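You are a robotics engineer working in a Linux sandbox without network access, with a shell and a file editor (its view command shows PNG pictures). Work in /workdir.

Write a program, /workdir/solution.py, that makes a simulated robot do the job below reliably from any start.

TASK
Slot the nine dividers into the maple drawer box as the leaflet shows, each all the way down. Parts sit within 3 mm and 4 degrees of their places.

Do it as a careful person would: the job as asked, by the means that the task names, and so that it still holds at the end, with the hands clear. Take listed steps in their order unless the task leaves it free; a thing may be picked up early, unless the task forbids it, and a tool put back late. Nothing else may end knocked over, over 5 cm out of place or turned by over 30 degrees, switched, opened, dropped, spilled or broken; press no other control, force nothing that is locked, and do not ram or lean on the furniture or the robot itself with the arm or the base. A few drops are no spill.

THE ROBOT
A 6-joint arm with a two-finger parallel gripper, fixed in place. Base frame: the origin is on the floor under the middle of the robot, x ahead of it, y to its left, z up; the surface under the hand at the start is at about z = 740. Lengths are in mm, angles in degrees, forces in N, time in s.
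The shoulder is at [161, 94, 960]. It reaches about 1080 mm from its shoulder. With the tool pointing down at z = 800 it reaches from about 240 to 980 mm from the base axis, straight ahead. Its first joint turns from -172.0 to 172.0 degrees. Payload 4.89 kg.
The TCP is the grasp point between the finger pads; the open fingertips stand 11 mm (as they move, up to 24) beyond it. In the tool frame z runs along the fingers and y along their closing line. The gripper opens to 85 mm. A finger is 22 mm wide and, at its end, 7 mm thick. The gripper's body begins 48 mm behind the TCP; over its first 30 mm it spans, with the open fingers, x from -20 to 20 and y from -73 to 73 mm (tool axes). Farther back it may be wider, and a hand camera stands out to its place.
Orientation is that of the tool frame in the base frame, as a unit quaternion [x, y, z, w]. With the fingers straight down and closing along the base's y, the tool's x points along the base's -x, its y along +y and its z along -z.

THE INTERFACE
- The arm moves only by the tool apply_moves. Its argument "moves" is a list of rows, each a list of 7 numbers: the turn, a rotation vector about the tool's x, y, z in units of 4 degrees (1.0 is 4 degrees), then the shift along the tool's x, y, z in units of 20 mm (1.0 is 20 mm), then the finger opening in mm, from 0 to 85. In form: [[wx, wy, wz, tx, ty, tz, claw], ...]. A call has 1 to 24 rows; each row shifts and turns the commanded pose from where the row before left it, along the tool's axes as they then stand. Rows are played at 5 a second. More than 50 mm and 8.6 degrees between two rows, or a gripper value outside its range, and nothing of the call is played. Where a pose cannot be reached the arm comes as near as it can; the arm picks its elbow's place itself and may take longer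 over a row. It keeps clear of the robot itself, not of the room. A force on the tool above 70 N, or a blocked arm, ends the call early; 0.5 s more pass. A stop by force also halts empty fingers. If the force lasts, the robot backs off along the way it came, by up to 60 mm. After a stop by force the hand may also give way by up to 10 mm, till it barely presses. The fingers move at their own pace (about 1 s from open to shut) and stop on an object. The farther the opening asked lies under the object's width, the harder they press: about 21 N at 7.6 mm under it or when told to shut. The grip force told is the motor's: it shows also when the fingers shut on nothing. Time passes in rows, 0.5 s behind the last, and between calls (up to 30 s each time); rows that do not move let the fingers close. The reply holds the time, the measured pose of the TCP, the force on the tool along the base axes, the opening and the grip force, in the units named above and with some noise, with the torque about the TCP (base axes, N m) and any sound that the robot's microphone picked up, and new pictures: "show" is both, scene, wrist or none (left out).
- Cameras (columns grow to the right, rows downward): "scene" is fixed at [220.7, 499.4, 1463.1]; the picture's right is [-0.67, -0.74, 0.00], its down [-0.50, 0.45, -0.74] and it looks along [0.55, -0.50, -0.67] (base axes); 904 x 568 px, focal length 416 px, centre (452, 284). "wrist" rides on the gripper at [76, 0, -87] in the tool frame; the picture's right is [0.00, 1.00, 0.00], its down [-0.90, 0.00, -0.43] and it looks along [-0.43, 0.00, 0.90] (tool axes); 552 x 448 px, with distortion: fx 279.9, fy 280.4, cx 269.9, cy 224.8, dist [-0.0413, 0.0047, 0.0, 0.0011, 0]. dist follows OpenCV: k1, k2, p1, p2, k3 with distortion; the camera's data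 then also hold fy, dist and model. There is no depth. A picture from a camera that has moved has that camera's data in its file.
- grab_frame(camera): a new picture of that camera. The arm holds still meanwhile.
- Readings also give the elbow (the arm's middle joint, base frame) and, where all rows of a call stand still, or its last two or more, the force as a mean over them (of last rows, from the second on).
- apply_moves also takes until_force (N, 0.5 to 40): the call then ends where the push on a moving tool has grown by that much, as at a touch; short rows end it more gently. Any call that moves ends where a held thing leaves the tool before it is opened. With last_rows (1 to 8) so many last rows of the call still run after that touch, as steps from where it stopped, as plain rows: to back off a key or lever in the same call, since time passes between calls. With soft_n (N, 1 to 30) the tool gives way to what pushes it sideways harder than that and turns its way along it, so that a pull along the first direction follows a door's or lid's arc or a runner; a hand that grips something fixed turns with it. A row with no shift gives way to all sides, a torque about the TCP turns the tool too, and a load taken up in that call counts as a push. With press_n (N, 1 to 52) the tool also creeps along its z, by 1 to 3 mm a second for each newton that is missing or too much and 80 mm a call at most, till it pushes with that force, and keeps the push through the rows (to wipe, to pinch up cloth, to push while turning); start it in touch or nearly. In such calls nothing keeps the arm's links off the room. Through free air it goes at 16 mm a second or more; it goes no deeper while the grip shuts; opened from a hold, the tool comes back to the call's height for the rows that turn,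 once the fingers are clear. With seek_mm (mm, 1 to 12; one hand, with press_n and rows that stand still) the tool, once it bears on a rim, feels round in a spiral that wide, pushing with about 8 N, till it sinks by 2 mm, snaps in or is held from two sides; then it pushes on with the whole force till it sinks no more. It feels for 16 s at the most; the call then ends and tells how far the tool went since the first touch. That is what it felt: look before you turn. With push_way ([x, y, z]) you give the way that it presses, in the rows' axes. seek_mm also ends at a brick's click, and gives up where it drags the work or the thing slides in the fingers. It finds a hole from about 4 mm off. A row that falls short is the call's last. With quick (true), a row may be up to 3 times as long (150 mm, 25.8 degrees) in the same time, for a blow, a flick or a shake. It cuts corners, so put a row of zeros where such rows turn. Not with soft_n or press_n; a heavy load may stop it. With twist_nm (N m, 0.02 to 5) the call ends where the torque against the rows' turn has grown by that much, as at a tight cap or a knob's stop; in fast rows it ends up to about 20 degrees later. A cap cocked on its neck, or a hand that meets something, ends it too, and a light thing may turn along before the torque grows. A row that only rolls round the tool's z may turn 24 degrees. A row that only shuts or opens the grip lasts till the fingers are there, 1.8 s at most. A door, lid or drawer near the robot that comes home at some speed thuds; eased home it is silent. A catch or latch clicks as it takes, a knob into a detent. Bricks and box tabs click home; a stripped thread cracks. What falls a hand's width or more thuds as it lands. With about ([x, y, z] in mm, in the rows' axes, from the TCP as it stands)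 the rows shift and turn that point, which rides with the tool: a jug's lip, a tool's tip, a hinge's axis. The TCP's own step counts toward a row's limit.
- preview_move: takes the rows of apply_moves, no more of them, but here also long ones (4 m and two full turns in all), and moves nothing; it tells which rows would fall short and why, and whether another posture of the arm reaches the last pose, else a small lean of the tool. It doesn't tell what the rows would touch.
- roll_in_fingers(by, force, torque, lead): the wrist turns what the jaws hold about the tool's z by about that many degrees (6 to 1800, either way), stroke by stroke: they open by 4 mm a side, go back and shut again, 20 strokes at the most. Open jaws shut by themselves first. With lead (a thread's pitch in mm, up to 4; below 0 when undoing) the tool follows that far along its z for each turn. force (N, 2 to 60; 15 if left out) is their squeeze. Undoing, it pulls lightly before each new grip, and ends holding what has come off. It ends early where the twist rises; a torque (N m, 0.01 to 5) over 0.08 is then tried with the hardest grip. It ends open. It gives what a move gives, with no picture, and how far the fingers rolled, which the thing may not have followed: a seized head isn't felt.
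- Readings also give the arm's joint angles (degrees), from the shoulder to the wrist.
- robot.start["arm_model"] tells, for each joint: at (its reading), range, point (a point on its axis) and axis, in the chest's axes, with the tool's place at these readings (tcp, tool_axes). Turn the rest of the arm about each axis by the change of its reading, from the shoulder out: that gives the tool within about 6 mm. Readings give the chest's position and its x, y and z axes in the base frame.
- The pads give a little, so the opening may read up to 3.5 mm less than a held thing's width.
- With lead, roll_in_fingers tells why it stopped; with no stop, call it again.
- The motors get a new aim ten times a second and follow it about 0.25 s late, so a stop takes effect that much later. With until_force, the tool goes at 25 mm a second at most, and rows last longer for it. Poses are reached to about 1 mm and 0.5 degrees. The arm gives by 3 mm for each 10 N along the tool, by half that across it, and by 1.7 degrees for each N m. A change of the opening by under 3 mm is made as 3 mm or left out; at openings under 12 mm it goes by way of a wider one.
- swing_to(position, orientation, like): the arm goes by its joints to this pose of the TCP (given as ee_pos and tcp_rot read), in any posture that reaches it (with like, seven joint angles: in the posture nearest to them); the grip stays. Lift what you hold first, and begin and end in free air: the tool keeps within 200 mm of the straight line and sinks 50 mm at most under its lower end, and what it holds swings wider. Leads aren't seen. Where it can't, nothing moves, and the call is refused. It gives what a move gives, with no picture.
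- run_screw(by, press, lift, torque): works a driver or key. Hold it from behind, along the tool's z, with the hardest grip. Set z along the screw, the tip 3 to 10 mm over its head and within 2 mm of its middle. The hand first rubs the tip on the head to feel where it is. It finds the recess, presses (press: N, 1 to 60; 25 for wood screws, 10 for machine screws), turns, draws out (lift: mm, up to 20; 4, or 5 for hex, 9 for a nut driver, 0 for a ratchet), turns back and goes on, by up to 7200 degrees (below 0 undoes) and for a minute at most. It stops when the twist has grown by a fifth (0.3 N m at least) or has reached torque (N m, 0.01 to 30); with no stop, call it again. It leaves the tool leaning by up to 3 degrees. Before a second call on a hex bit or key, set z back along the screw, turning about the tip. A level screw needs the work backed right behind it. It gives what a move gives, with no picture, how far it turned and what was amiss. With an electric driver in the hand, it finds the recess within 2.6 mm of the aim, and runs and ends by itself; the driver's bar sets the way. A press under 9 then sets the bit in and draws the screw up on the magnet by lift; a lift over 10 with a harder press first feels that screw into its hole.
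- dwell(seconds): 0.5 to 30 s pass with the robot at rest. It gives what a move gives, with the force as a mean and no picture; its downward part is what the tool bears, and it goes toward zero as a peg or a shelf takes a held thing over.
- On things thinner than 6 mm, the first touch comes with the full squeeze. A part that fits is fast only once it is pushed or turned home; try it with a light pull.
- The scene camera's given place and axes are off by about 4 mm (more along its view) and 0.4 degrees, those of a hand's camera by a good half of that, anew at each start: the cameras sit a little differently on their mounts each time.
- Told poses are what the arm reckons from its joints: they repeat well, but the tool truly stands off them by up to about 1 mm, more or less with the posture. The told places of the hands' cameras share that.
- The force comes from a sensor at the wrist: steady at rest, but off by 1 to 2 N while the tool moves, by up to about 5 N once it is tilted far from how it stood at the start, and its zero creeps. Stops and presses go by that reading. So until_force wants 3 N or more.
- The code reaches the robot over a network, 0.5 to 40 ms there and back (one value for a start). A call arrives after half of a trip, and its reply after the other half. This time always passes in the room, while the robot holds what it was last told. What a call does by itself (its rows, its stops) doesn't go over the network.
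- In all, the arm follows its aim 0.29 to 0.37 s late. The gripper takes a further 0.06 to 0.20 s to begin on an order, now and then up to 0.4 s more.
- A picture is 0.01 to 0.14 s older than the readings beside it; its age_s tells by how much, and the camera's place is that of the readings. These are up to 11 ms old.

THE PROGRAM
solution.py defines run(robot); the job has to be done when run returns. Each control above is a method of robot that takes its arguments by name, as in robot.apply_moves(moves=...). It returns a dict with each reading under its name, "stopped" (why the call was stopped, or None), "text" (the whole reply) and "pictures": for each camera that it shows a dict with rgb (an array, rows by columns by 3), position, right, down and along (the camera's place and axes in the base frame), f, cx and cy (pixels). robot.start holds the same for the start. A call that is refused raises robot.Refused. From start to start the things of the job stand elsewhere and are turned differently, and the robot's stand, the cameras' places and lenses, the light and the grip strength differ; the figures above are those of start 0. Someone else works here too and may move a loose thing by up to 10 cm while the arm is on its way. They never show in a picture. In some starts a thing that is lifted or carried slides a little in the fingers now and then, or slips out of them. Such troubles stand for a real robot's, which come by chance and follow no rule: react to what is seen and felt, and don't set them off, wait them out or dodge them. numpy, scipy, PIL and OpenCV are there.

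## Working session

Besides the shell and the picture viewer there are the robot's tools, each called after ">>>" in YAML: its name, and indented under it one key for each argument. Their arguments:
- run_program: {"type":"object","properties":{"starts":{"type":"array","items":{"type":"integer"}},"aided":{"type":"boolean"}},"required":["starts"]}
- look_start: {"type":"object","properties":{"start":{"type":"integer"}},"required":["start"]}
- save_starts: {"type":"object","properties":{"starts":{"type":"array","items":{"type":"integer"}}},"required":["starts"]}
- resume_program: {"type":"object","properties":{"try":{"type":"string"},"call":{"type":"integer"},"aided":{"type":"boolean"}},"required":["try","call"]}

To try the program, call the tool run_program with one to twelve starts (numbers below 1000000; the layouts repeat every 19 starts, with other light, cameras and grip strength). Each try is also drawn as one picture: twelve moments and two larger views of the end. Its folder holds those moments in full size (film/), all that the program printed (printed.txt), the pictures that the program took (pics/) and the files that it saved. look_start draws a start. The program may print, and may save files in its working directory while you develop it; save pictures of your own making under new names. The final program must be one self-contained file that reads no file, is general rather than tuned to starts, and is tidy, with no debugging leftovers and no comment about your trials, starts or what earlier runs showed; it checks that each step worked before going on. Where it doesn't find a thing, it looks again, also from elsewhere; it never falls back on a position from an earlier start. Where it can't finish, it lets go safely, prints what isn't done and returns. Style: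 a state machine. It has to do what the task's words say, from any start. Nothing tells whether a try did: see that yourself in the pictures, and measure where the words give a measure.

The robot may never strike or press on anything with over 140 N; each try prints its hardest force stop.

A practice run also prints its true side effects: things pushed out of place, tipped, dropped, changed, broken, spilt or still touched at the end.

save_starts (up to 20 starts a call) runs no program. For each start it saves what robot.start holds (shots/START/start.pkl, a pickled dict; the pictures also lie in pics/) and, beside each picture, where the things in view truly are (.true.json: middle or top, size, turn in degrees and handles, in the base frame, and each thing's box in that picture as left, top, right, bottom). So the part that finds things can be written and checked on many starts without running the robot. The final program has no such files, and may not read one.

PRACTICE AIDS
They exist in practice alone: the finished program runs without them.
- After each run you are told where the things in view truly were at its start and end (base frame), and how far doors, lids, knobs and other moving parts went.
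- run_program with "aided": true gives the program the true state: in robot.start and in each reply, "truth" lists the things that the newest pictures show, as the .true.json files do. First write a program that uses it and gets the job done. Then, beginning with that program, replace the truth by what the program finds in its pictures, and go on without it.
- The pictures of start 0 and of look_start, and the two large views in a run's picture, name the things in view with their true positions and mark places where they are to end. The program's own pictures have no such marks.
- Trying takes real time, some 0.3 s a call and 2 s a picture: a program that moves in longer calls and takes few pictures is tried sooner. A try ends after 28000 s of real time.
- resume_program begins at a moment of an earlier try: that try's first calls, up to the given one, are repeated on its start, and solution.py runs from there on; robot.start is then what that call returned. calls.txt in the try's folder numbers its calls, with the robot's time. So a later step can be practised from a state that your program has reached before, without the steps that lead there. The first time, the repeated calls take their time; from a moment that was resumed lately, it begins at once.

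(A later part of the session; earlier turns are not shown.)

View /workdir/v/t.png

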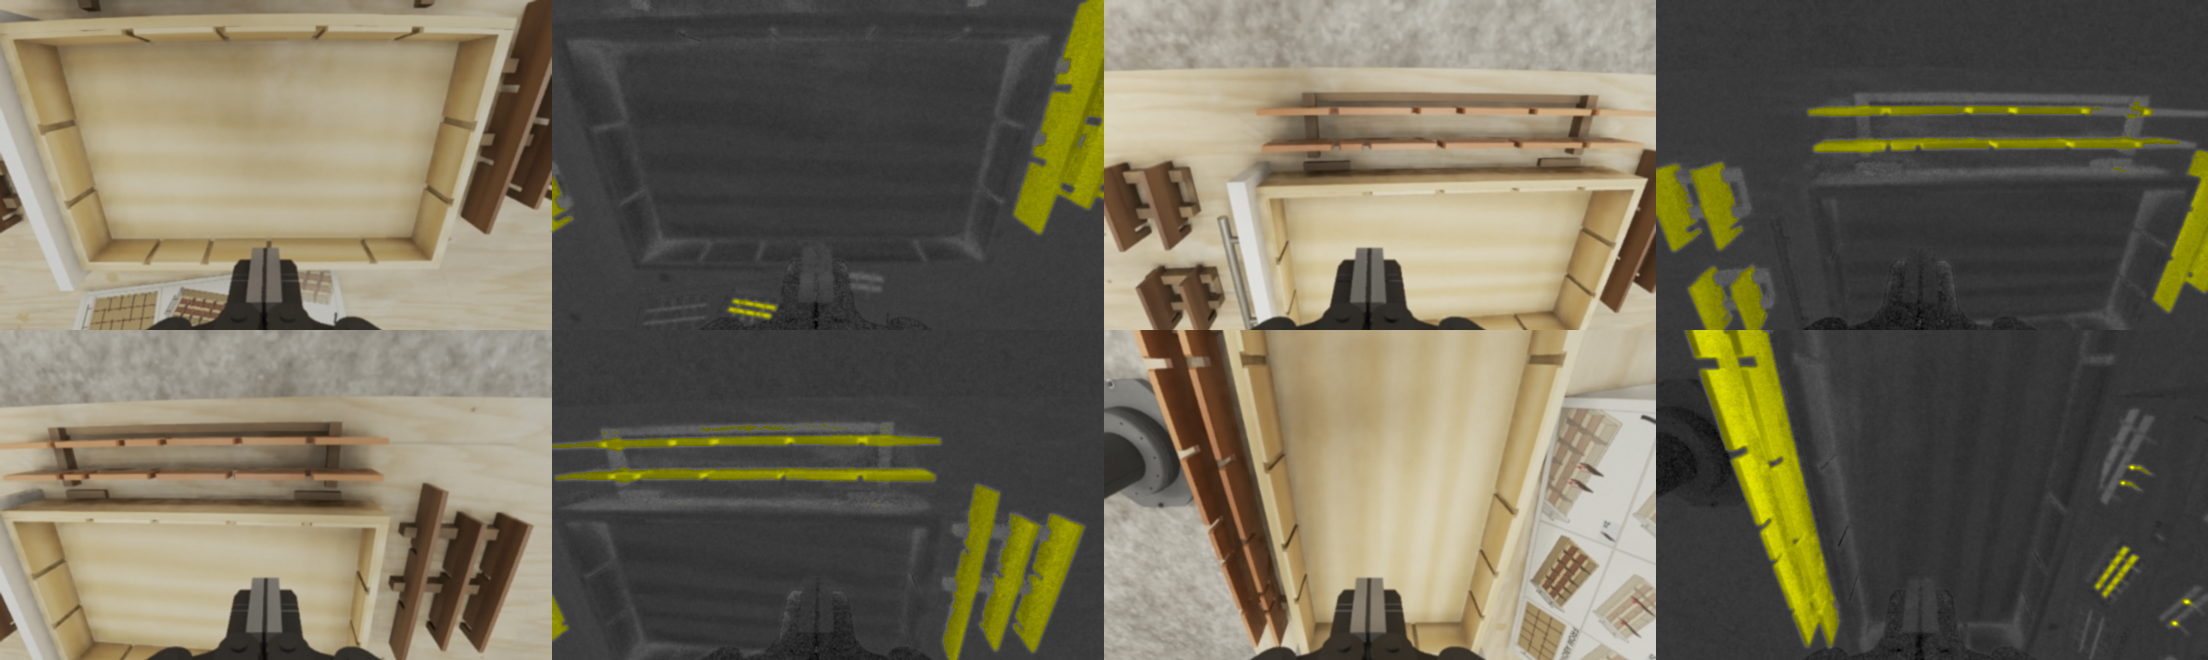

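```bash
cd /workdir && ls dev dev/parts runs | head -120 && wc -l dev/parts/*.py && cat dev/parts/10_geometry.py
```

```text
dev:
aided_hack.py
build.py
col.pkl
geo.py
hov.pkl
lib.py
logger.py
mont.py
parts
r1.py
t1.py
t2.py
t3.py
t4.py
t5.py
t6.py
t7.py
t8.py
t9.py
u.py
x_survey.py

dev/parts:
10_geometry.py
20_view.py
30_drawer.py
40_dividers.py
50_arm.py

runs:
002_start1
004_start0
005_start0
006_start0
007_start0
008_start0
008_start1
008_start2
008_start3
008_start4
008_start8
009_start10
009_start11
009_start12
009_start13
009_start5
009_start6
009_start7
009_start9
010_start0
010_start1
010_start13
010_start16
010_start17
010_start18
010_start2
010_start3
010_start4
010_start5
010_start8
010_start9
  209 dev/parts/10_geometry.py
  182 dev/parts/20_view.py
   96 dev/parts/30_drawer.py
  184 dev/parts/40_dividers.py
  146 dev/parts/50_arm.py
  817 total
"""Slot nine dividers into a drawer box, guided by the hand camera and the wrist force.

Lengths are in mm and angles in degrees.  A pose is a 4 x 4 matrix.  The drawer's frame
stands on the table under the middle of its inside: x across it, y along it away from the
white front, z up.  A divider's frame is at its middle: x along it, y through it, z to its
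top edge.
"""
import itertools
from dataclasses import dataclass

import cv2
import numpy as np
from numpy.linalg import inv, norm
from scipy import ndimage
from scipy.spatial.transform import Rotation

# ------------------------------------------------------------------ the kit and its leaflet

TABLE_Z = 740.0
INSIDE = (122.0, 220.0)          # half sizes of the drawer's inside
WALL, FLOOR, RIM = 13.0, 12.0, 72.0
FRONT = ((-148.0, -251.0, 0.0), (148.0, -233.0, 98.0))
HANDLE = ((-85.0, -291.0, 40.0), (85.0, -251.0, 62.0))
GROOVE = 7.0
SIDE_GROOVES = {-1: (145, 60, -30, -112), 1: (145, 12, -70, -145)}
END_GROOVES = (-42, 42)
THICK, HEIGHT, NOTCH = 6.0, 56.0, 7.0
ROOT = 0.5                       # a notch reaches this far beyond a divider's middle
CHAMFER = (1.5, 3.0)

# name: length, places of the notches, edge that they open to (1 top, -1 bottom)
KINDS = {
    "first long": (446.0, (-145, -112, -30, 60, 145), 1),
    "second long": (446.0, (-145, -70, 12, 60, 145), 1),
    "full": (250.0, (-42, 42), -1),
    "medium": (181.0, (-7.5, 76.5), -1),
    "short": (97.0, (34.5,), -1),
}

# the leaflet's steps in their order: kind, x, y and turn in the drawer's frame
LEAFLET = (
    ("first long", -42.0, 0, 90), ("second long", 42.0, 0, 90), ("full", 0.0, 145, 0),
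    ("medium", -34.5, 60, 0), ("medium", 34.5, -145, 180),
    ("short", -76.5, -30, 0), ("short", -76.5, -112, 0),
    ("short", 76.5, 12, 180), ("short", 76.5, -70, 180),
)

# ------------------------------------------------------------------------- poses and shapes

X, Y, Z = np.eye(3)


def pose(place=(0, 0, 0), turn=(0, 0, 0)):
    """The pose with this place and this rotation vector."""
    matrix = np.eye(4)
    matrix[:3, :3] = cv2.Rodrigues(np.radians(np.asarray(turn, float)))[0]
    matrix[:3, 3] = place
    return matrix


def frame(place, x, z):
    """The pose with this z axis, and its x axis as near to x as can be."""
    z = unit(z)
    y = unit(np.cross(z, x))
    matrix = pose(place)
    matrix[:3, :3] = np.column_stack([np.cross(y, z), y, z])
    return matrix


def unit(vectors):
    return vectors / np.maximum(norm(vectors, axis=-1, keepdims=True), 1e-9)


def carry(matrix, points):
    return np.asarray(points, float) @ matrix[:3, :3].T + matrix[:3, 3]


def turn_of(matrix):
    return Rotation.from_matrix(matrix[:3, :3]).as_rotvec(degrees=True)


def offset(a, b):
    """Shift and turn from pose a to pose b, in a's axes."""
    step = inv(a) @ b
    return np.r_[step[:3, 3], turn_of(step)]


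def nudged(matrix, step):
    return matrix @ pose(step[:3], step[3:])


def raised(matrix, height):
    return pose(Z * height) @ matrix


def grid(low, high, pitch):
    """Points that fill a block, at most a pitch apart."""
    axes = [np.linspace(a, b, int(np.ceil((b - a) / pitch)) + 1) for a, b in zip(low, high)]
    return np.stack(np.meshgrid(*axes, indexing="ij"), -1).reshape(-1, 3)


class Shape:
    """Blocks that fill a thing, and points on the edges by which it is recognised.

    An edge is given by its ends and, for both faces that meet there, normal and width.
    """

    def __init__(self, blocks, edges=(), pitch=2.5):
        self.blocks = np.array(blocks, float)
        rows = []
        for start, end, (normal_a, width_a), (normal_b, width_b) in edges:
            run = np.subtract(end, start)
            count = max(3, int(norm(run) / pitch))
            margin = min(0.25, 2.5 / norm(run))
            for share in np.linspace(margin, 1 - margin, count):
                rows.append(np.r_[start + share * run, unit(run), normal_a, normal_b,
                                  width_a, width_b])
        rows = np.reshape(rows, (-1, 14))
        self.points, self.tangents = rows[:, :3], rows[:, 3:6]
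        self.normals, self.widths = rows[:, 6:12].reshape(-1, 2, 3), rows[:, 12:]
        self.low, self.high = self.blocks[:, 0].min(0), self.blocks[:, 1].max(0)


def spans(low, high, gaps, width):
    """The stretches from low to high that remain between gaps of this width."""
    cuts = [low, *(g + s * width / 2 for g in sorted(gaps) for s in (-1, 1)), high]
    return list(zip(cuts[::2], cuts[1::2]))


def drawer_shape():
    (hx, hy), deep = INSIDE, RIM - FLOOR
    ox, oy = hx + WALL, hy + WALL
    blocks = [((-ox, -oy, 0), (ox, oy, FLOOR)), FRONT, HANDLE,
              ((-ox, -oy, 0), (-hx, oy, RIM)), ((hx, -oy, 0), (ox, oy, RIM)),
              ((-ox, -oy, 0), (ox, -hy, RIM)), ((-ox, hy, 0), (ox, oy, RIM))]
    edges = []
    for side in (-1, 1):
        for out, run, half, reach, grooves in ((side * X, Y, hx, hy, SIDE_GROOVES[side]),
                                               (side * Y, X, hy, hx, END_GROOVES)):
            foot, lip = out * half + Z * FLOOR, out * half + Z * RIM
            for a, b in spans(-reach, reach, grooves, GROOVE + 6):
                edges.append((lip + a * run, lip + b * run, (Z, WALL), (-out, deep)))
                edges.append((foot + a * run, foot + b * run, (Z, 200), (-out, deep)))
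            for groove, way in itertools.product(grooves, (-1, 1)):
                at = foot + run * (groove + way * GROOVE / 2)
                edges.append((at + Z * 6, at + Z * (deep - 6), (-out, GROOVE), (-out, GROOVE)))
            if out[1] >= 0:
                lip = lip + out * WALL
                edges.append((lip - reach * run, lip + reach * run, (Z, WALL), (out, RIM)))
    (x0, y0, _), (x1, y1, top) = FRONT
    for y, out in ((y0, -Y), (y1, Y)):
        edges.append((np.r_[x0, y, top], np.r_[x1, y, top], (Z, y1 - y0), (out, top - RIM)))
    return Shape(blocks, edges, 5.0)


def divider_shape(length, notches=(), opens=1):
    hx, hy, hz = length / 2, THICK / 2, HEIGHT / 2
    run, rise = CHAMFER
    half = ((NOTCH / 2 + run, hz), (NOTCH / 2, hz - rise), (NOTCH / 2, -ROOT))
    cut = [(-x, z) for x, z in half] + list(half[::-1])
    cuts = [(notch + x, opens * z) for notch in notches for x, z in cut]
    top, bottom = (cuts[::-1], []) if opens > 0 else ([], cuts)
    outline = [(-hx, rise - hz), (run - hx, -hz), *bottom, (hx - run, -hz), (hx, rise - hz),
               (hx, hz), *top, (-hx, hz)]
    corners = np.array([(x, 0, z) for x, z in outline])
    sides = np.roll(corners, -1, 0) - corners
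    faces = list(zip(np.cross(Y, unit(sides)), norm(sides, axis=1)))
    edges = []
    for number, (corner, side) in enumerate(zip(corners, sides)):
        edges.append((corner - hy * Y, corner + hy * Y, faces[number - 1], faces[number]))
        if norm(side) > 2 * NOTCH:
            edges += [(corner + out * hy, corner + side + out * hy,
                       (faces[number][0], THICK), (out, HEIGHT)) for out in (-Y, Y)]
    whole, toothed = sorted((-opens * hz, -opens * ROOT)), sorted((opens * hz, -opens * ROOT))
    blocks = [((-hx, -hy, whole[0]), (hx, hy, whole[1]))]
    blocks += [((a, -hy, toothed[0]), (b, hy, toothed[1])) for a, b in spans(-hx, hx, notches, NOTCH)]
    return Shape(blocks, edges)


DRAWER = drawer_shape()
SHAPES = {kind: divider_shape(*data) for kind, data in KINDS.items()}
BLANKS = {length: divider_shape(length) for length, _, _ in KINDS.values()}
COVERS = {length: Shape([(blank.low - 3, blank.high + 3)]) for length, blank in BLANKS.items()}


@dataclass(eq=False)
class Thing:
    shape: Shape
    pose: np.ndarray
    kind: str = ""

    def first_hit(self, eye, rays):
        """How far each ray from the eye goes till it meets the thing, in ray lengths."""
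        start = carry(inv(self.pose), eye)
        rates = 1 / (rays @ self.pose[:3, :3] + 1e-12)
        nearest = np.full(rays.shape[:-1], np.inf)
        for low, high in self.shape.blocks:
            a, b = (low - start) * rates, (high - start) * rates
            enter, leave = np.minimum(a, b).max(-1), np.maximum(a, b).min(-1)
            nearest = np.where((enter < leave) & (leave > 0), np.minimum(nearest, enter), nearest)
        return nearest

    def distance(self, points):
        """How far each point lies from the thing."""
        local = carry(inv(self.pose), points)[..., None, :]
        low, high = self.shape.blocks[:, 0], self.shape.blocks[:, 1]
        return norm(np.maximum(np.maximum(low - local, local - high), 0), axis=-1).min(-1)
```

```bash
cd /workdir && cat dev/parts/20_view.py dev/parts/30_drawer.py
```

```text
# ----------------------------------------------------------------------------------- seeing

RED = 0.07      # what is this much redder than the table is a divider's wood
PLAIN = 0.04    # what is less red than this is none
STEP = 0.25     # pixels between the readings across an edge


class View:
    """One picture with its camera.  The opening is given for pictures of the hand camera."""

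    def __init__(self, picture, opening=None):
        self.told = frame(picture["position"], picture["right"], np.array(picture["along"]))
        self.pose = self.told
        self.focal = np.array([picture["f"], picture.get("fy", picture["f"])])
        self.centre = np.array([picture["cx"], picture["cy"]])
        self.dist = np.array(picture.get("dist", np.zeros(5)), float)
        rgb = np.asarray(picture["rgb"], np.float32)
        self.size = np.array(rgb.shape[1::-1])
        self.colours = cv2.GaussianBlur(rgb, (0, 0), 0.7)
        self.logs = np.log(self.colours + 8)
        self.free = self.beside_fingers(opening)
        green = self.logs[..., 1]
        bright = self.free & (green >= np.median(green[self.free]))
        tints = self.logs - np.median(self.logs[bright], axis=0)
        self.redness = tints @ np.float32([1, -1.335, 0.38])
        self.yellowness = tints @ np.float32([-1, 2, -1])

    def beside_fingers(self, opening):
        """The mask of what the gripper leaves free."""
        free = np.zeros(self.size[::-1], np.uint8)
        free[3:-3, 3:-3] = 1
        if opening is not None:
            wide, gap = 35 + 1.15 * opening, 2 + 1.15 * opening
            half = np.array([(gap, 12), (wide, 12), (wide + 12, 70), (wide + 70, 72),
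                             (300, 165), (300, 240), (0, 240), (0, 160), (gap * 0.8, 160)])
            if opening < 12:
                half = np.vstack([half[:-3], [(0, 240), (0, 12)]])
            for side in (-1, 1):
                cv2.fillPoly(free, [np.int32(self.centre + half * (side, 1))], 0)
        return free > 0

    @property
    def eye(self):
        return self.pose[:3, 3]

    def project(self, points):
        local = (points - self.eye) @ self.pose[:3, :3]
        depth = np.maximum(local[..., 2], 0.3 * norm(local, axis=-1) + 1e-6)
        x, y = local[..., 0] / depth, local[..., 1] / depth
        k1, k2, p1, p2, k3 = self.dist
        r = x * x + y * y
        scale = 1 + r * (k1 + r * (k2 + r * k3))
        bent = np.stack([x * scale + 2 * p1 * x * y + p2 * (r + 2 * x * x),
                         y * scale + 2 * p2 * x * y + p1 * (r + 2 * y * y)], -1)
        return np.where(local[..., 2:] > 0, bent * self.focal + self.centre, -1e3)

    def sample(self, image, pixels, method=cv2.INTER_LINEAR):
        """The image's values at these pixels, given as an array of any shape."""
        flat = pixels.reshape(-1, 2).astype(np.float32)
        padded = np.zeros((len(flat) // 1024 + 1, 1024, 2), np.float32)
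        padded.reshape(-1, 2)[:len(flat)] = flat
        values = cv2.remap(image.astype(np.float32, copy=False), padded, None, method)
        values = values.reshape(-1, *image.shape[2:])[:len(flat)]
        return values.reshape(pixels.shape[:-1] + image.shape[2:])

    def shows(self, points, things=()):
        """Which points are in the picture, and hidden neither by the gripper nor by things."""
        shown = self.sample(self.free, self.project(points), cv2.INTER_NEAREST) > 0
        for thing in things:
            rays = points[shown] - self.eye
            shown[shown] = thing.first_hit(self.eye, rays) > 1 - 1.5 / norm(rays, axis=-1)
        return shown

    def scan(self, thing, reach, others=(), by_outline=False):
        """Read the picture across the thing's edges, up to reach pixels to either side."""
        shape, axes = thing.shape, thing.pose[:3, :3]
        points, tangents = carry(thing.pose, shape.points), shape.tangents @ axes.T
        normals, rays = shape.normals @ axes.T, self.eye - points
        square = unit(rays - tangents * (rays * tangents).sum(1, keepdims=True))
        facing = np.einsum("nkj,nj->nk", normals, square)
        spread = facing * shape.widths * self.focal[0] / norm(rays, axis=1)[:, None]
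        outline = (spread.max(1) > 0) & (spread.min(1) <= 0)
        usable = outline if by_outline else outline | (spread.min(1) > 3.5)
        usable = usable & (np.abs((unit(rays) * tangents).sum(1)) < 0.97)
        usable[usable] = self.shows(points[usable], [thing, *others])
        points, tangents, normals = points[usable], tangents[usable], normals[usable]

        pixels = self.project(points)
        along = unit(self.project(points + 0.1 * tangents) - pixels)
        across = along[:, ::-1] * (-1, 1)
        slopes = np.stack([((self.project(points + 0.1 * axis) - pixels) * across).sum(1) / 0.1
                           for axis in (X, Y, Z)], 1)
        outward = np.where((slopes * normals.sum(1)).sum(1) < 0, -1, 1)[:, None]
        steps = np.arange(-reach - 0.75, reach + 0.76, STEP)
        line = pixels[:, None] + steps[:, None] * (across * outward)[:, None]
        image = np.clip(self.redness, 0, 2 * RED) if by_outline else self.colours
        profile = sum(self.sample(image, line + side * along[:, None], cv2.INTER_CUBIC)
                      for side in (-0.8, 0, 0.8)) / 3
        change = profile[:, 4:] - profile[:, :-4]
        strength = -change * 200 if by_outline else norm(change, axis=2)
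        return Scan(points, slopes * outward, strength, reach)


class Scan:
    """Edge points in a view, how a shift moves each across its edge, and the edges near it."""

    def __init__(self, points, slopes, strength, reach):
        self.points, self.slopes = points, slopes
        before, middle, after = strength[:, :-2], strength[:, 1:-1], strength[:, 2:]
        self.peaks = middle * ((middle >= before) & (middle >= after) & (middle > 3.5))
        steps = np.linspace(-reach, reach, middle.shape[1])
        best = np.argmax(self.peaks * np.exp(-0.5 * (steps / reach) ** 2), 1)
        at = np.arange(len(points)), best
        bend = np.minimum(before[at] - 2 * middle[at] + after[at], -1e-6)
        self.misses = steps[best] + STEP * np.clip(0.5 * (before[at] - after[at]) / bend, -1, 1)
        self.found = self.peaks[at] > 0

    def levers(self, moved):
        """How a shift and turn of this pose moves points that ride on it across their edges."""
        slopes = self.slopes @ moved[:3, :3]
        arms = carry(inv(moved), self.points)
        return np.hstack([slopes, np.radians(np.cross(arms, slopes))])


def vote(rows, peaks, spread):
    """The step, within the spread, that brings the most points onto edges."""
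    if not len(rows):
        return np.zeros(len(spread))
    chance = np.random.default_rng(0)
    chosen = chance.permutation(len(rows))[:300]
    rows, peaks = np.float32(rows[chosen] / STEP), np.minimum(peaks[chosen], 14)
    starts, last = np.arange(len(rows)) * peaks.shape[1], peaks.shape[1] - 1
    best = np.zeros((1, len(spread)))
    for share, blur, count in ((1, 1.5, 12000), (0.25, 1.0, 4000), (0.08, 0.6, 2000)):
        gains = ndimage.gaussian_filter1d(peaks, blur / STEP, axis=1, mode="constant")
        gains[:, [0, -1]] = 0
        tries = best[chance.integers(len(best), size=count)]
        tries = np.vstack([best, tries + chance.uniform(-share, share, tries.shape) * spread])
        columns = np.clip(np.float32(tries) @ rows.T + (last + 1) / 2, 0, last).astype(np.int32)
        best = tries[np.argsort(-gains.ravel()[columns + starts].sum(1))[:12]]
    return best[0]


def solve(rows, misses, drift, leeway, scale):
    """The step that best takes up the misses, ignoring outliers, within the leeway."""
    step = np.zeros(len(leeway))
    firmness = 1 / np.square(leeway)
    for width in scale * np.array([3, 2, 1, 1, 1]):
        weighted = rows.T / (1 + ((misses - rows @ step) / width) ** 2)
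        step = np.linalg.solve(weighted @ rows + np.diag(firmness),
                               weighted @ misses - firmness * drift)
    return step


def search(thing, views, spread, reach, others=(), by_outline=False):
    """The thing, moved by up to the spread to where its edges roughly meet those in the views."""
    scans = [view.scan(thing, reach, others, by_outline) for view in views]
    step = vote(np.vstack([scan.levers(thing.pose) for scan in scans]),
                np.vstack([scan.peaks for scan in scans]), np.array(spread, float))
    return Thing(thing.shape, nudged(thing.pose, step), thing.kind)


def fit(thing, views, leeway, others=(), reaches=(3, 2, 2), expected=None):
    """The thing, moved so that its edges lie exactly on those in the views."""
    expected = thing.pose if expected is None else expected
    thing = Thing(thing.shape, thing.pose, thing.kind)
    for reach in reaches:
        scans = [view.scan(thing, reach, others) for view in views]
        step = solve(np.vstack([scan.levers(thing.pose)[scan.found] for scan in scans]),
                     np.concatenate([scan.misses[scan.found] for scan in scans]),
                     offset(expected, thing.pose), np.array(leeway, float), reach / 5)
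        thing.pose = nudged(thing.pose, step)
    return thing


def support(thing, views, others=()):
    """The share of the thing's edge points in view that lie on an edge."""
    scans = [view.scan(thing, 2, others) for view in views]
    hits = np.concatenate([scan.found & (np.abs(scan.misses) < 0.8) for scan in scans])
    return hits.sum() / max(len(hits), 20)


def guess_drawer(views):
    """Rough poses of the drawer, best first: a yellow well with a rim and a white front."""
    pitch, corner = 4.0, np.array([150.0, -900.0, 0.0])
    ground = grid(corner, (1350, 900, 0), pitch).reshape(301, 451, 3)

    def from_above(height, read):
        total = weight = 0
        for view in views:
            pixels = view.project(ground + Z * (TABLE_Z + height))
            seen = ndimage.minimum_filter(view.sample(view.free, pixels), 3)
            total, weight = total + read(view, pixels) * seen[..., None], weight + seen[..., None]
        return np.float32(total / np.maximum(weight, 1))

    def yellow(view, pixels):
        return np.clip(view.sample(view.yellowness, pixels) / 0.1, -1, 1)[..., None]

    def lines(view, pixels):
        dx, dy = np.gradient(view.sample(view.logs, pixels), axis=(0, 1))
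        tensor = np.stack([(dx * dx - dy * dy).sum(2), (2 * dx * dy).sum(2)], -1)
        return tensor / (norm(tensor, axis=2, keepdims=True) + 0.003)

    well, front = from_above(RIM / 2, yellow)[..., 0], from_above(FRONT[1][2], yellow)[..., 0]
    rim = cv2.GaussianBlur(from_above(RIM, lines), (0, 0), 1.0)
    window = grid((-300, -300, 0), (300, 300, 0), pitch).reshape(151, 151, 3)
    found = []
    for yaw in range(-180, 180, 3):
        x, y, _ = np.moveaxis(carry(pose(turn=-Z * yaw), window), -1, 0)
        out_x, out_y = np.abs(x) - INSIDE[0], np.abs(y) - INSIDE[1]
        out = np.maximum(out_x, out_y)
        band = (out > -3) & (out < WALL + 3)
        edge = band * np.where(out_x > out_y, 1.0, -1.0) / band.sum()
        inside, white = out < 0, (np.abs(x) < FRONT[1][0]) & (np.abs(y + 242) < 9)
        twice = np.radians(2 * yaw)
        terms = ((well, inside / inside.sum()), (front, -0.5 * white / white.sum()),
                 (rim @ np.float32([np.cos(twice), np.sin(twice)]), 2 * edge))
        score = sum(cv2.filter2D(image, -1, np.float32(kernel), borderType=cv2.BORDER_CONSTANT)
                    for image, kernel in terms)
        at = np.unravel_index(np.argmax(score), score.shape)
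        found.append((score[at], pose(ground[at] + Z * TABLE_Z, Z * yaw)))
    guesses = []
    for score, guess in sorted(found, key=lambda entry: -entry[0]):
        if all(norm(offset(guess, other) * (1, 1, 1, 0, 0, 4)) > 80 for other in guesses):
            guesses.append(guess)
    return guesses[:3]


def find_drawer(views):
    """The drawer as these views of the hand camera show it, or None."""
    found = []
    for guess in guess_drawer(views):
        drawer = search(Thing(DRAWER, guess), views, (18, 18, 12, 0, 0, 2.5), 24)
        drawer = fit(drawer, views, (10, 10, 10, 0.2, 0.2, 3), reaches=(4, 3, 2, 2))
        found.append((support(drawer, views), drawer))
    share, drawer = max(found, key=lambda entry: entry[0])
    return drawer if share > 0.6 else None


def calibrate(drawer, views):
    """The drawer, and the shift and turn by which the hand camera is off its told place.

    The drawer was fitted to the first view, so while the camera's shift is searched for, it
    follows that view's camera.
    """
    first = views[0].told[:3, :3]
    scans = [view.scan(drawer, 16) for view in views]
    rows = np.vstack([scan.slopes @ (first - view.told[:3, :3]) for scan, view in zip(scans, views)])
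    shift = vote(rows, np.vstack([scan.peaks for scan in scans]), np.full(3, 8.0))
    mount = np.r_[shift, 0, 0, 0]
    level = frame(drawer.pose[:3, 3] + first @ shift, drawer.pose[:3, 0], Z)
    drawer = Thing(DRAWER, level)
    leeway = np.array([10, 10, 10, 0.005, 0.005, 3, 2, 2, 2, 0.3, 0.3, 0.3])
    for reach in (5, 4, 3, 3, 2, 2):
        rows, misses = [], []
        for view in views:
            view.pose = nudged(view.told, mount)
            scan = view.scan(drawer, reach)
            rows.append(np.hstack([scan.levers(drawer.pose), -scan.levers(view.pose)])[scan.found])
            misses.append(scan.misses[scan.found])
        step = solve(np.vstack(rows), np.concatenate(misses),
                     np.r_[offset(level, drawer.pose), mount], leeway, reach / 4)
        drawer.pose, mount = nudged(drawer.pose, step[:6]), mount + step[6:]
    for view in views:
        view.pose = nudged(view.told, mount)
    return drawer, mount


def register(view, drawer, others=()):
    """Take out the arm's small error at this posture, by the drawer's edges in the view."""
    first = view.pose
    for reach in (3, 2, 2):
        scan = view.scan(drawer, reach, others)
        step = solve(-scan.levers(view.pose)[scan.found], scan.misses[scan.found],
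                     offset(first, view.pose), np.array([0.7] * 3 + [0.06] * 3), reach / 5)
        view.pose = nudged(view.pose, step)
```

```bash
cd /workdir && cat dev/parts/40_dividers.py dev/parts/50_arm.py
```

```text
def red_points(points, views, drawer, known, slack):
    """The points that look red from all sides, within a slack of so many pixels.

    A view in which a known divider is in the line of sight has no say.
    """
    covers = [Thing(COVERS[KINDS[thing.kind][0]], thing.pose) for thing in known]
    votes = np.zeros(len(points), int)
    for view in views:
        index = np.flatnonzero(view.shows(points, [drawer]))
        for cover in covers:
            index = index[np.isinf(cover.first_hit(view.eye, points[index] - view.eye))]
        redness = ndimage.maximum_filter(cv2.blur(view.redness, (2, 2)), 2 * slack + 1)
        seen = view.sample(redness, view.project(points[index]) + 0.5)
        votes[index] += seen > RED
        plain = index[seen < PLAIN]
        points, votes = np.delete(points, plain, 0), np.delete(votes, plain)
    return points[votes >= 3]


def red_lumps(views, drawer, known):
    """Clouds of points, largest first, in which dividers lie that are not known yet."""
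    corner = drawer.pose[:3, 3] - (405, 675, 0)
    points = grid(corner + Z * 5.5, corner + (810, 1350, 158.5), 9)
    points = red_points(points, views, drawer, known, 4)
    points = (points[:, None] + grid([-3] * 3, [3] * 3, 3)).reshape(-1, 3)
    points = red_points(points, views, drawer, known, 1)
    if not len(points):
        return []
    cells = tuple(np.int32((points - points.min(0)) / 6 + 0.1).T)
    filled = np.zeros(np.max(cells, 1) + 1, bool)
    filled[cells] = True
    labels = ndimage.label(filled, np.ones((3, 3, 3)))[0][cells]
    sizes = np.bincount(labels)
    return [points[labels == label] for label in np.argsort(-sizes) if sizes[label] > 150]


def slabs(lump):
    """Poses and lengths of flat plates in the cloud, the clearest first."""
    chance = np.random.default_rng(0)
    some = lump[chance.permutation(len(lump))[:2500]]
    a, b, c = some[chance.integers(len(some), size=(3, 900))]
    normals = unit(np.cross(b - a, np.vstack([(c - a)[:600], np.tile(Z, (300, 1))])))
    normals[:30] = Z
    gaps = np.abs(normals @ some.T - (normals * a).sum(1, keepdims=True))
    inside = gaps < 4
    merit = inside.sum(1) - 0.7 * ((gaps > 5) & (gaps < 9)).sum(1) - 1e9 * (norm(normals, axis=1) < 0.5)
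    for _ in range(3):
        best = np.argmax(merit)
        points = lump[np.abs((lump - a[best]) @ normals[best]) < 4.5]
        if merit[best] < -1e6 or len(points) < 100:
            return
        merit[(inside & inside[best]).sum(1) > 0.5 * inside.sum(1)] = -1e9
        middle = points.mean(0)
        axes = np.linalg.svd(points - middle, full_matrices=False)[2]
        flat = np.int32(((points - middle) @ axes[:2].T + 1000) / 3)
        filled = np.zeros(flat.max(0) + 1, np.uint8)
        filled[tuple(flat.T)] = 1
        labels = ndimage.label(cv2.morphologyEx(filled, cv2.MORPH_CLOSE, np.ones((5, 5))))[0]
        labels = labels[tuple(flat.T)]
        points = points[labels == np.bincount(labels).argmax()]
        centre, sizes, angle = cv2.minAreaRect(np.float32((points - middle) @ axes[:2].T))
        angle = np.radians(angle + (90 if sizes[1] > sizes[0] else 0))
        along = np.cos(angle) * axes[0] + np.sin(angle) * axes[1]
        yield frame(middle + centre @ axes[:2], along, np.cross(along, axes[2])), sorted(sizes)


def face_points(thing, xs, zs):
    return carry(thing.pose, np.stack(np.broadcast_arrays(xs, 0.0, zs), -1))


def plain_shares(thing, xs, views, others):
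    """For each view that shows these stretches of the divider's plane, how much is not red."""
    points = face_points(thing, np.array(xs)[:, None], np.linspace(-25, 25, 9)).reshape(-1, 3)
    shares = []
    for view in views:
        shown = view.shows(points, others)
        if shown.mean() > 0.3:
            shares.append(np.mean(view.sample(view.redness, view.project(points[shown])) < PLAIN))
    return shares


def is_there(thing, views, others):
    """Whether the views show red wood all over the divider's face, and none beyond its ends."""
    end = thing.shape.high[0]
    for way in (-1, 1):
        for xs in (np.linspace(0, end - 3, 16), (end - 6, end - 3)):
            shares = plain_shares(thing, way * np.array(xs), views, others)
            if len(shares) < 2 or np.percentile(shares, 70) > 0.3:
                return False
        if max(plain_shares(thing, (way * (end + 4), way * (end + 7)), views, others), default=0) < 0.6:
            return False
    return support(thing, views, others) > 0.5


def read_notches(blank, views, others):
    """The divider of this outline, by where its notches are, and how sure that is."""
    length = 2 * blank.shape.high[0]

    def contrast(x, z):
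        points = face_points(blank, x + np.array([0, -1.5, 1.5, -8, 8])[:, None],
                             z * np.linspace(3, 11, 5))
        marks = []
        for view in views:
            ray = unit(carry(inv(blank.pose), view.eye) - X * x)
            shown = view.shows(points.reshape(-1, 3), others).reshape(5, 5).all(0)
            if abs(ray[1]) > 0.25 and abs(ray[0]) < 1.2 * abs(ray[1]) and shown.sum() > 1:
                colours = view.sample(view.logs, view.project(points[:, shown]))
                apart = norm(colours[:3, None] - colours[3:], axis=-1).min(1).max(0)
                marks.append(np.median(apart))
        return np.mean(sorted(marks)[-2:]) if marks else np.nan

    readings = []
    for kind, (size, notches, opens) in KINDS.items():
        for sx, sz in itertools.product((1, -1) if kind != "full" else (1,), (1, -1)):
            if size == length:
                places = {(sx * notch, sz * opens) for notch in notches}
                turned = blank.pose @ np.diag([sx, sx * sz, sz, 1])
                readings.append((Thing(SHAPES[kind], turned, kind), places))
    marks = {place: contrast(*place) for place in set().union(*(places for _, places in readings))}
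    evidence = {place: np.nan_to_num(np.clip(mark / 0.25 - 1, -1, 1)) for place, mark in marks.items()}
    scores = np.array([sum(evidence[place] for place in places) for _, places in readings])
    second, first = np.argsort(scores)[-2:]
    trace("marks", [(k, round(float(v), 2)) for k, v in sorted(marks.items()) if not v < 0.15]) #dev
    return readings[first][0], scores[first] - scores[second]


def seeds(place, wide, long):
    """Blank dividers that may fill a plate of this pose and size."""
    if abs(place[2, 1]) < 0.2:
        place = frame(place[:3, 3], place[:3, 0], np.cross(place[:3, 0], place[:3, 1] * (1, 1, 0)))
    for length in sorted(BLANKS, key=lambda length: abs(np.log(length / long)))[:2]:
        if 0.55 < length / long < 1.9:
            along, across = abs(length - long) / 2, abs(HEIGHT - wide) / 2
            yield [Thing(BLANKS[length], place @ pose((x, 0, z)))
                   for x in ((0,) if along < 10 else (-along, along))
                   for z in ((0,) if across < 5 else (-across, 0, across))]


def settle(blank, views, others):
    """How well the blank divider meets the edges in the views at best, and where."""
    swing = 250 / blank.shape.high[0]
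    blank = search(blank, views, (10, 5, 7, 7, swing, swing), 12, others, by_outline=True)
    blank = fit(blank, views, (5, 5, 5, 5, 3, 3), others, (3, 3, 2))
    return support(blank, views, others), blank


def explain(lump, views, others):
    """A divider that lies in the cloud and how sure its way round is, or None."""
    views = [view for view in views if view.shows(lump[::10], others[:1]).mean() > 0.15]
    for place, sizes in slabs(lump):
        for blanks in seeds(place, *sizes):
            tries = [settle(blank, views, others) for blank in blanks]
            tries.append(settle(max(tries, key=lambda entry: entry[0])[1], views, others))
            share, blank = max(tries, key=lambda entry: entry[0])
            trace("try", 2 * blank.shape.high[0], np.round(sizes), len(blanks), blank.pose[:3, 3], blank.pose[:3, 1], share, is_there(blank, views, others)) #dev
            if is_there(blank, views, others) and not any(overlap(blank, o) for o in others):
                divider, sureness = read_notches(blank, views, others)
                return fit(divider, views, (2, 2, 2, 2, 1, 1), others, (2, 2)), sureness
    return None


def overlap(divider, other):
    """Whether the divider would share much of its room with the other thing."""
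    points = grid(divider.shape.low * (1, 0, 1), divider.shape.high * (1, 0, 1), 8)
    return np.mean(other.distance(carry(divider.pose, points)) < 1) > 0.25


def find_dividers(views, drawer, known):
    """Dividers besides the known ones, each with its sureness, and the red lumps left over."""
    found = {}
    while True:
        lumps = red_lumps(views, drawer, [*known, *found])
        before = len(found)
        for lump in lumps[:12]:
            for _ in range(4):
                result = len(lump) > 150 and explain(lump, views, [drawer, *known, *found])
                if not result:
                    break
                found[result[0]] = result[1]
                lump = lump[result[0].distance(lump) > 12]
        if len(found) == before or len(known) + len(found) >= len(LEAFLET):
            return found, lumps if len(found) == before else []


# ----------------------------------------------------------------------------------- moving

class Kinematics:
    """The arm's joints, from the model that the robot gives at its start."""

    def __init__(self, start):
        model = start["arm_model"]
        chest = pose(start["chest position"])
        chest[:3, :3] = np.transpose(start["chest axes"])
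        self.used = np.flatnonzero(norm(model["axis"], axis=1) > 0.5)
        self.at = np.array(model["at"])[self.used]
        self.points = carry(chest, model["point"])[self.used]
        self.axes = unit(np.array(model["axis"])[self.used] @ chest[:3, :3].T)
        x, _, z = np.array(model["tool_axes"])
        self.tool = chest @ frame(model["tcp"], x, z)
        margins = np.array([5, 5, 16, 5, 5, 4])[:, None] * (1, -1)
        self.limits = np.array(model["range"])[self.used] + margins

    def forward(self, angles):
        """The tool's pose, and how it moves with each joint."""
        moved, points, axes = np.eye(4), [], []
        for point, axis, angle in zip(self.points, self.axes, angles - self.at):
            points.append(carry(moved, point))
            axes.append(moved[:3, :3] @ axis)
            joint = pose(turn=axis * angle)
            joint[:3, 3] = point - joint[:3, :3] @ point
            moved = moved @ joint
        tool = moved @ self.tool
        return tool, np.hstack([np.radians(np.cross(axes, tool[:3, 3] - points)), axes]).T

    def solve(self, target):
        """Joint angles for this pose in the posture of the start, or None if there are none."""
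        angles = self.at.copy()
        bearings = [np.arctan2(*(p[:3, 3] - self.points[0])[1::-1]) for p in (self.tool, target)]
        angles[0] += np.degrees(bearings[1] - bearings[0])
        for _ in range(25):
            tool, rates = self.forward(angles)
            miss = np.r_[target[:3, 3] - tool[:3, 3], turn_of(target @ inv(tool))]
            if np.abs(miss).max() < 0.3:
                angles[5] = (angles[5] + 180) % 360 - 180
                inside = (angles > self.limits[:, 0]) & (angles < self.limits[:, 1])
                return angles if inside.all() and 20 < angles[4] * np.sign(self.at[4]) < 160 else None
            step = np.linalg.solve(rates.T @ rates + 1e-4 * np.eye(6), rates.T @ miss)
            angles += step * min(1, 30 / np.abs(step[:5]).max())
            angles[2] = max(angles[2], self.limits[2, 0] - 4)
        return None


def route(start, end, twist, shares, about):
    """Tool poses on the way, on which the point about runs straight and the turn is twist."""
    lean = turn_of(pose(turn=-Z * twist) @ end @ inv(start))
    first, last = carry(start, about), carry(end, about)
    way = []
    for share in shares:
        step = pose(turn=Z * twist * share) @ pose(turn=lean * share) @ start
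        step[:3, 3] += first + (last - first) * share - carry(step, about)
        way.append(step)
    return way


class Arm:
    """The robot, moved by poses."""

    def __init__(self, robot):
        self.robot = robot
        self.kinematics = Kinematics(robot.start)
        self.opening = robot.start["grip_width"]
        self.mount = np.zeros(6)
        self.note(robot.start)
        self.told_camera = inv(self.pose) @ View(robot.start["pictures"]["wrist"]).told

    def note(self, reply):
        self.reply = reply
        self.pose = pose(reply["ee_pos"], Rotation.from_quat(reply["tcp_rot"]).as_rotvec(degrees=True))
        self.width = reply["grip_width"]
        self.force = np.array(reply.get("mean force", reply["ft_force"]))
        self.joints = np.array(reply["joint angles"])[self.kinematics.used]

    @property
    def camera(self):
        """The hand camera's pose on the tool."""
        return nudged(self.told_camera, self.mount)

    def reaches(self, target):
        return self.kinematics.solve(target) is not None

    def twist(self, start, end):
        """The turn about the upright from start to end that the last joint has room for."""
        turn = Rotation.from_matrix((end @ inv(start))[:3, :3]).as_quat()
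        twist = (np.degrees(2 * np.arctan2(turn[2], turn[3])) + 180) % 360 - 180
        first = self.joints if start is self.pose else self.kinematics.solve(start)
        last = self.kinematics.solve(end)
        if first is None or last is None:
            return twist
        change = last - first
        return twist + 360 * round((change[0] - change[5] - twist) / 360)

    def play(self, rows, look=False, **guard):
        """Play rows of any number; tells whether they all ran."""
        for first in range(0, len(rows), 24):
            if look and first + 24 >= len(rows):
                guard["show"] = "wrist"
            self.note(self.robot.apply_moves(moves=np.array(rows[first:first + 24]).tolist(), **guard))
            if self.reply["stopped"]:
                return False
        return True

    def go(self, target, opening=None, pace=45.0, about=(0, 0, 0), look=False, **guard):
        """Move to the pose, by at most pace mm a row; tells whether nothing stopped the arm."""
        self.opening = self.opening if opening is None else opening
        twist = self.twist(self.pose, target)
        sketch = route(self.pose, target, twist, np.linspace(0, 1, 9), about)
        steps = np.array([offset(a, b) for a, b in zip(sketch, sketch[1:])])
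        rows = 8 * max(norm(steps[:, :3], axis=1).max() / pace, norm(steps[:, 3:], axis=1).max() / 8)
        ease = 0 if guard else 0.4
        shares = np.linspace(0, 1, int(rows * (1 + ease)) + 2)
        shares -= ease * np.sin(2 * np.pi * shares) / (2 * np.pi)
        way = route(self.pose, target, twist, shares, about)
        steps = [offset(a, b) for a, b in zip(way, way[1:])] + [np.zeros(6)] * 2
        return self.play([np.r_[s[3:] / 4, s[:3] / 20, self.opening] for s in steps], look, **guard)

    def rest(self, opening=None, rows=3, look=False):
        """Stand still, while the fingers go to the opening."""
        self.opening = self.opening if opening is None else opening
        return self.play([np.r_[np.zeros(6), self.opening]] * rows, look)

    def view(self):
        """What the hand camera shows now."""
        if "wrist" not in self.reply.get("pictures", {}):
            self.rest(look=True)
        view = View(self.reply["pictures"]["wrist"], self.width)
        view.pose = nudged(view.told, self.mount)
        return view

    def viewpoint(self, eye, target, side):
        """A tool pose that shows the target from as near to the eye as the arm reaches."""
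        home = self.kinematics.points[0] * (1, 1, 0) + Z * eye[2] + unit(eye * (1, 1, 0)) * 520
        for share in np.linspace(0, 1, 16):
            place = eye + (home - eye) * share
            tool = frame(place, side, unit(target - place) + 0.1 * side)
            tool = tool @ pose(-self.camera[:3, 3])
            if self.reaches(tool):
                return tool
        return None
```

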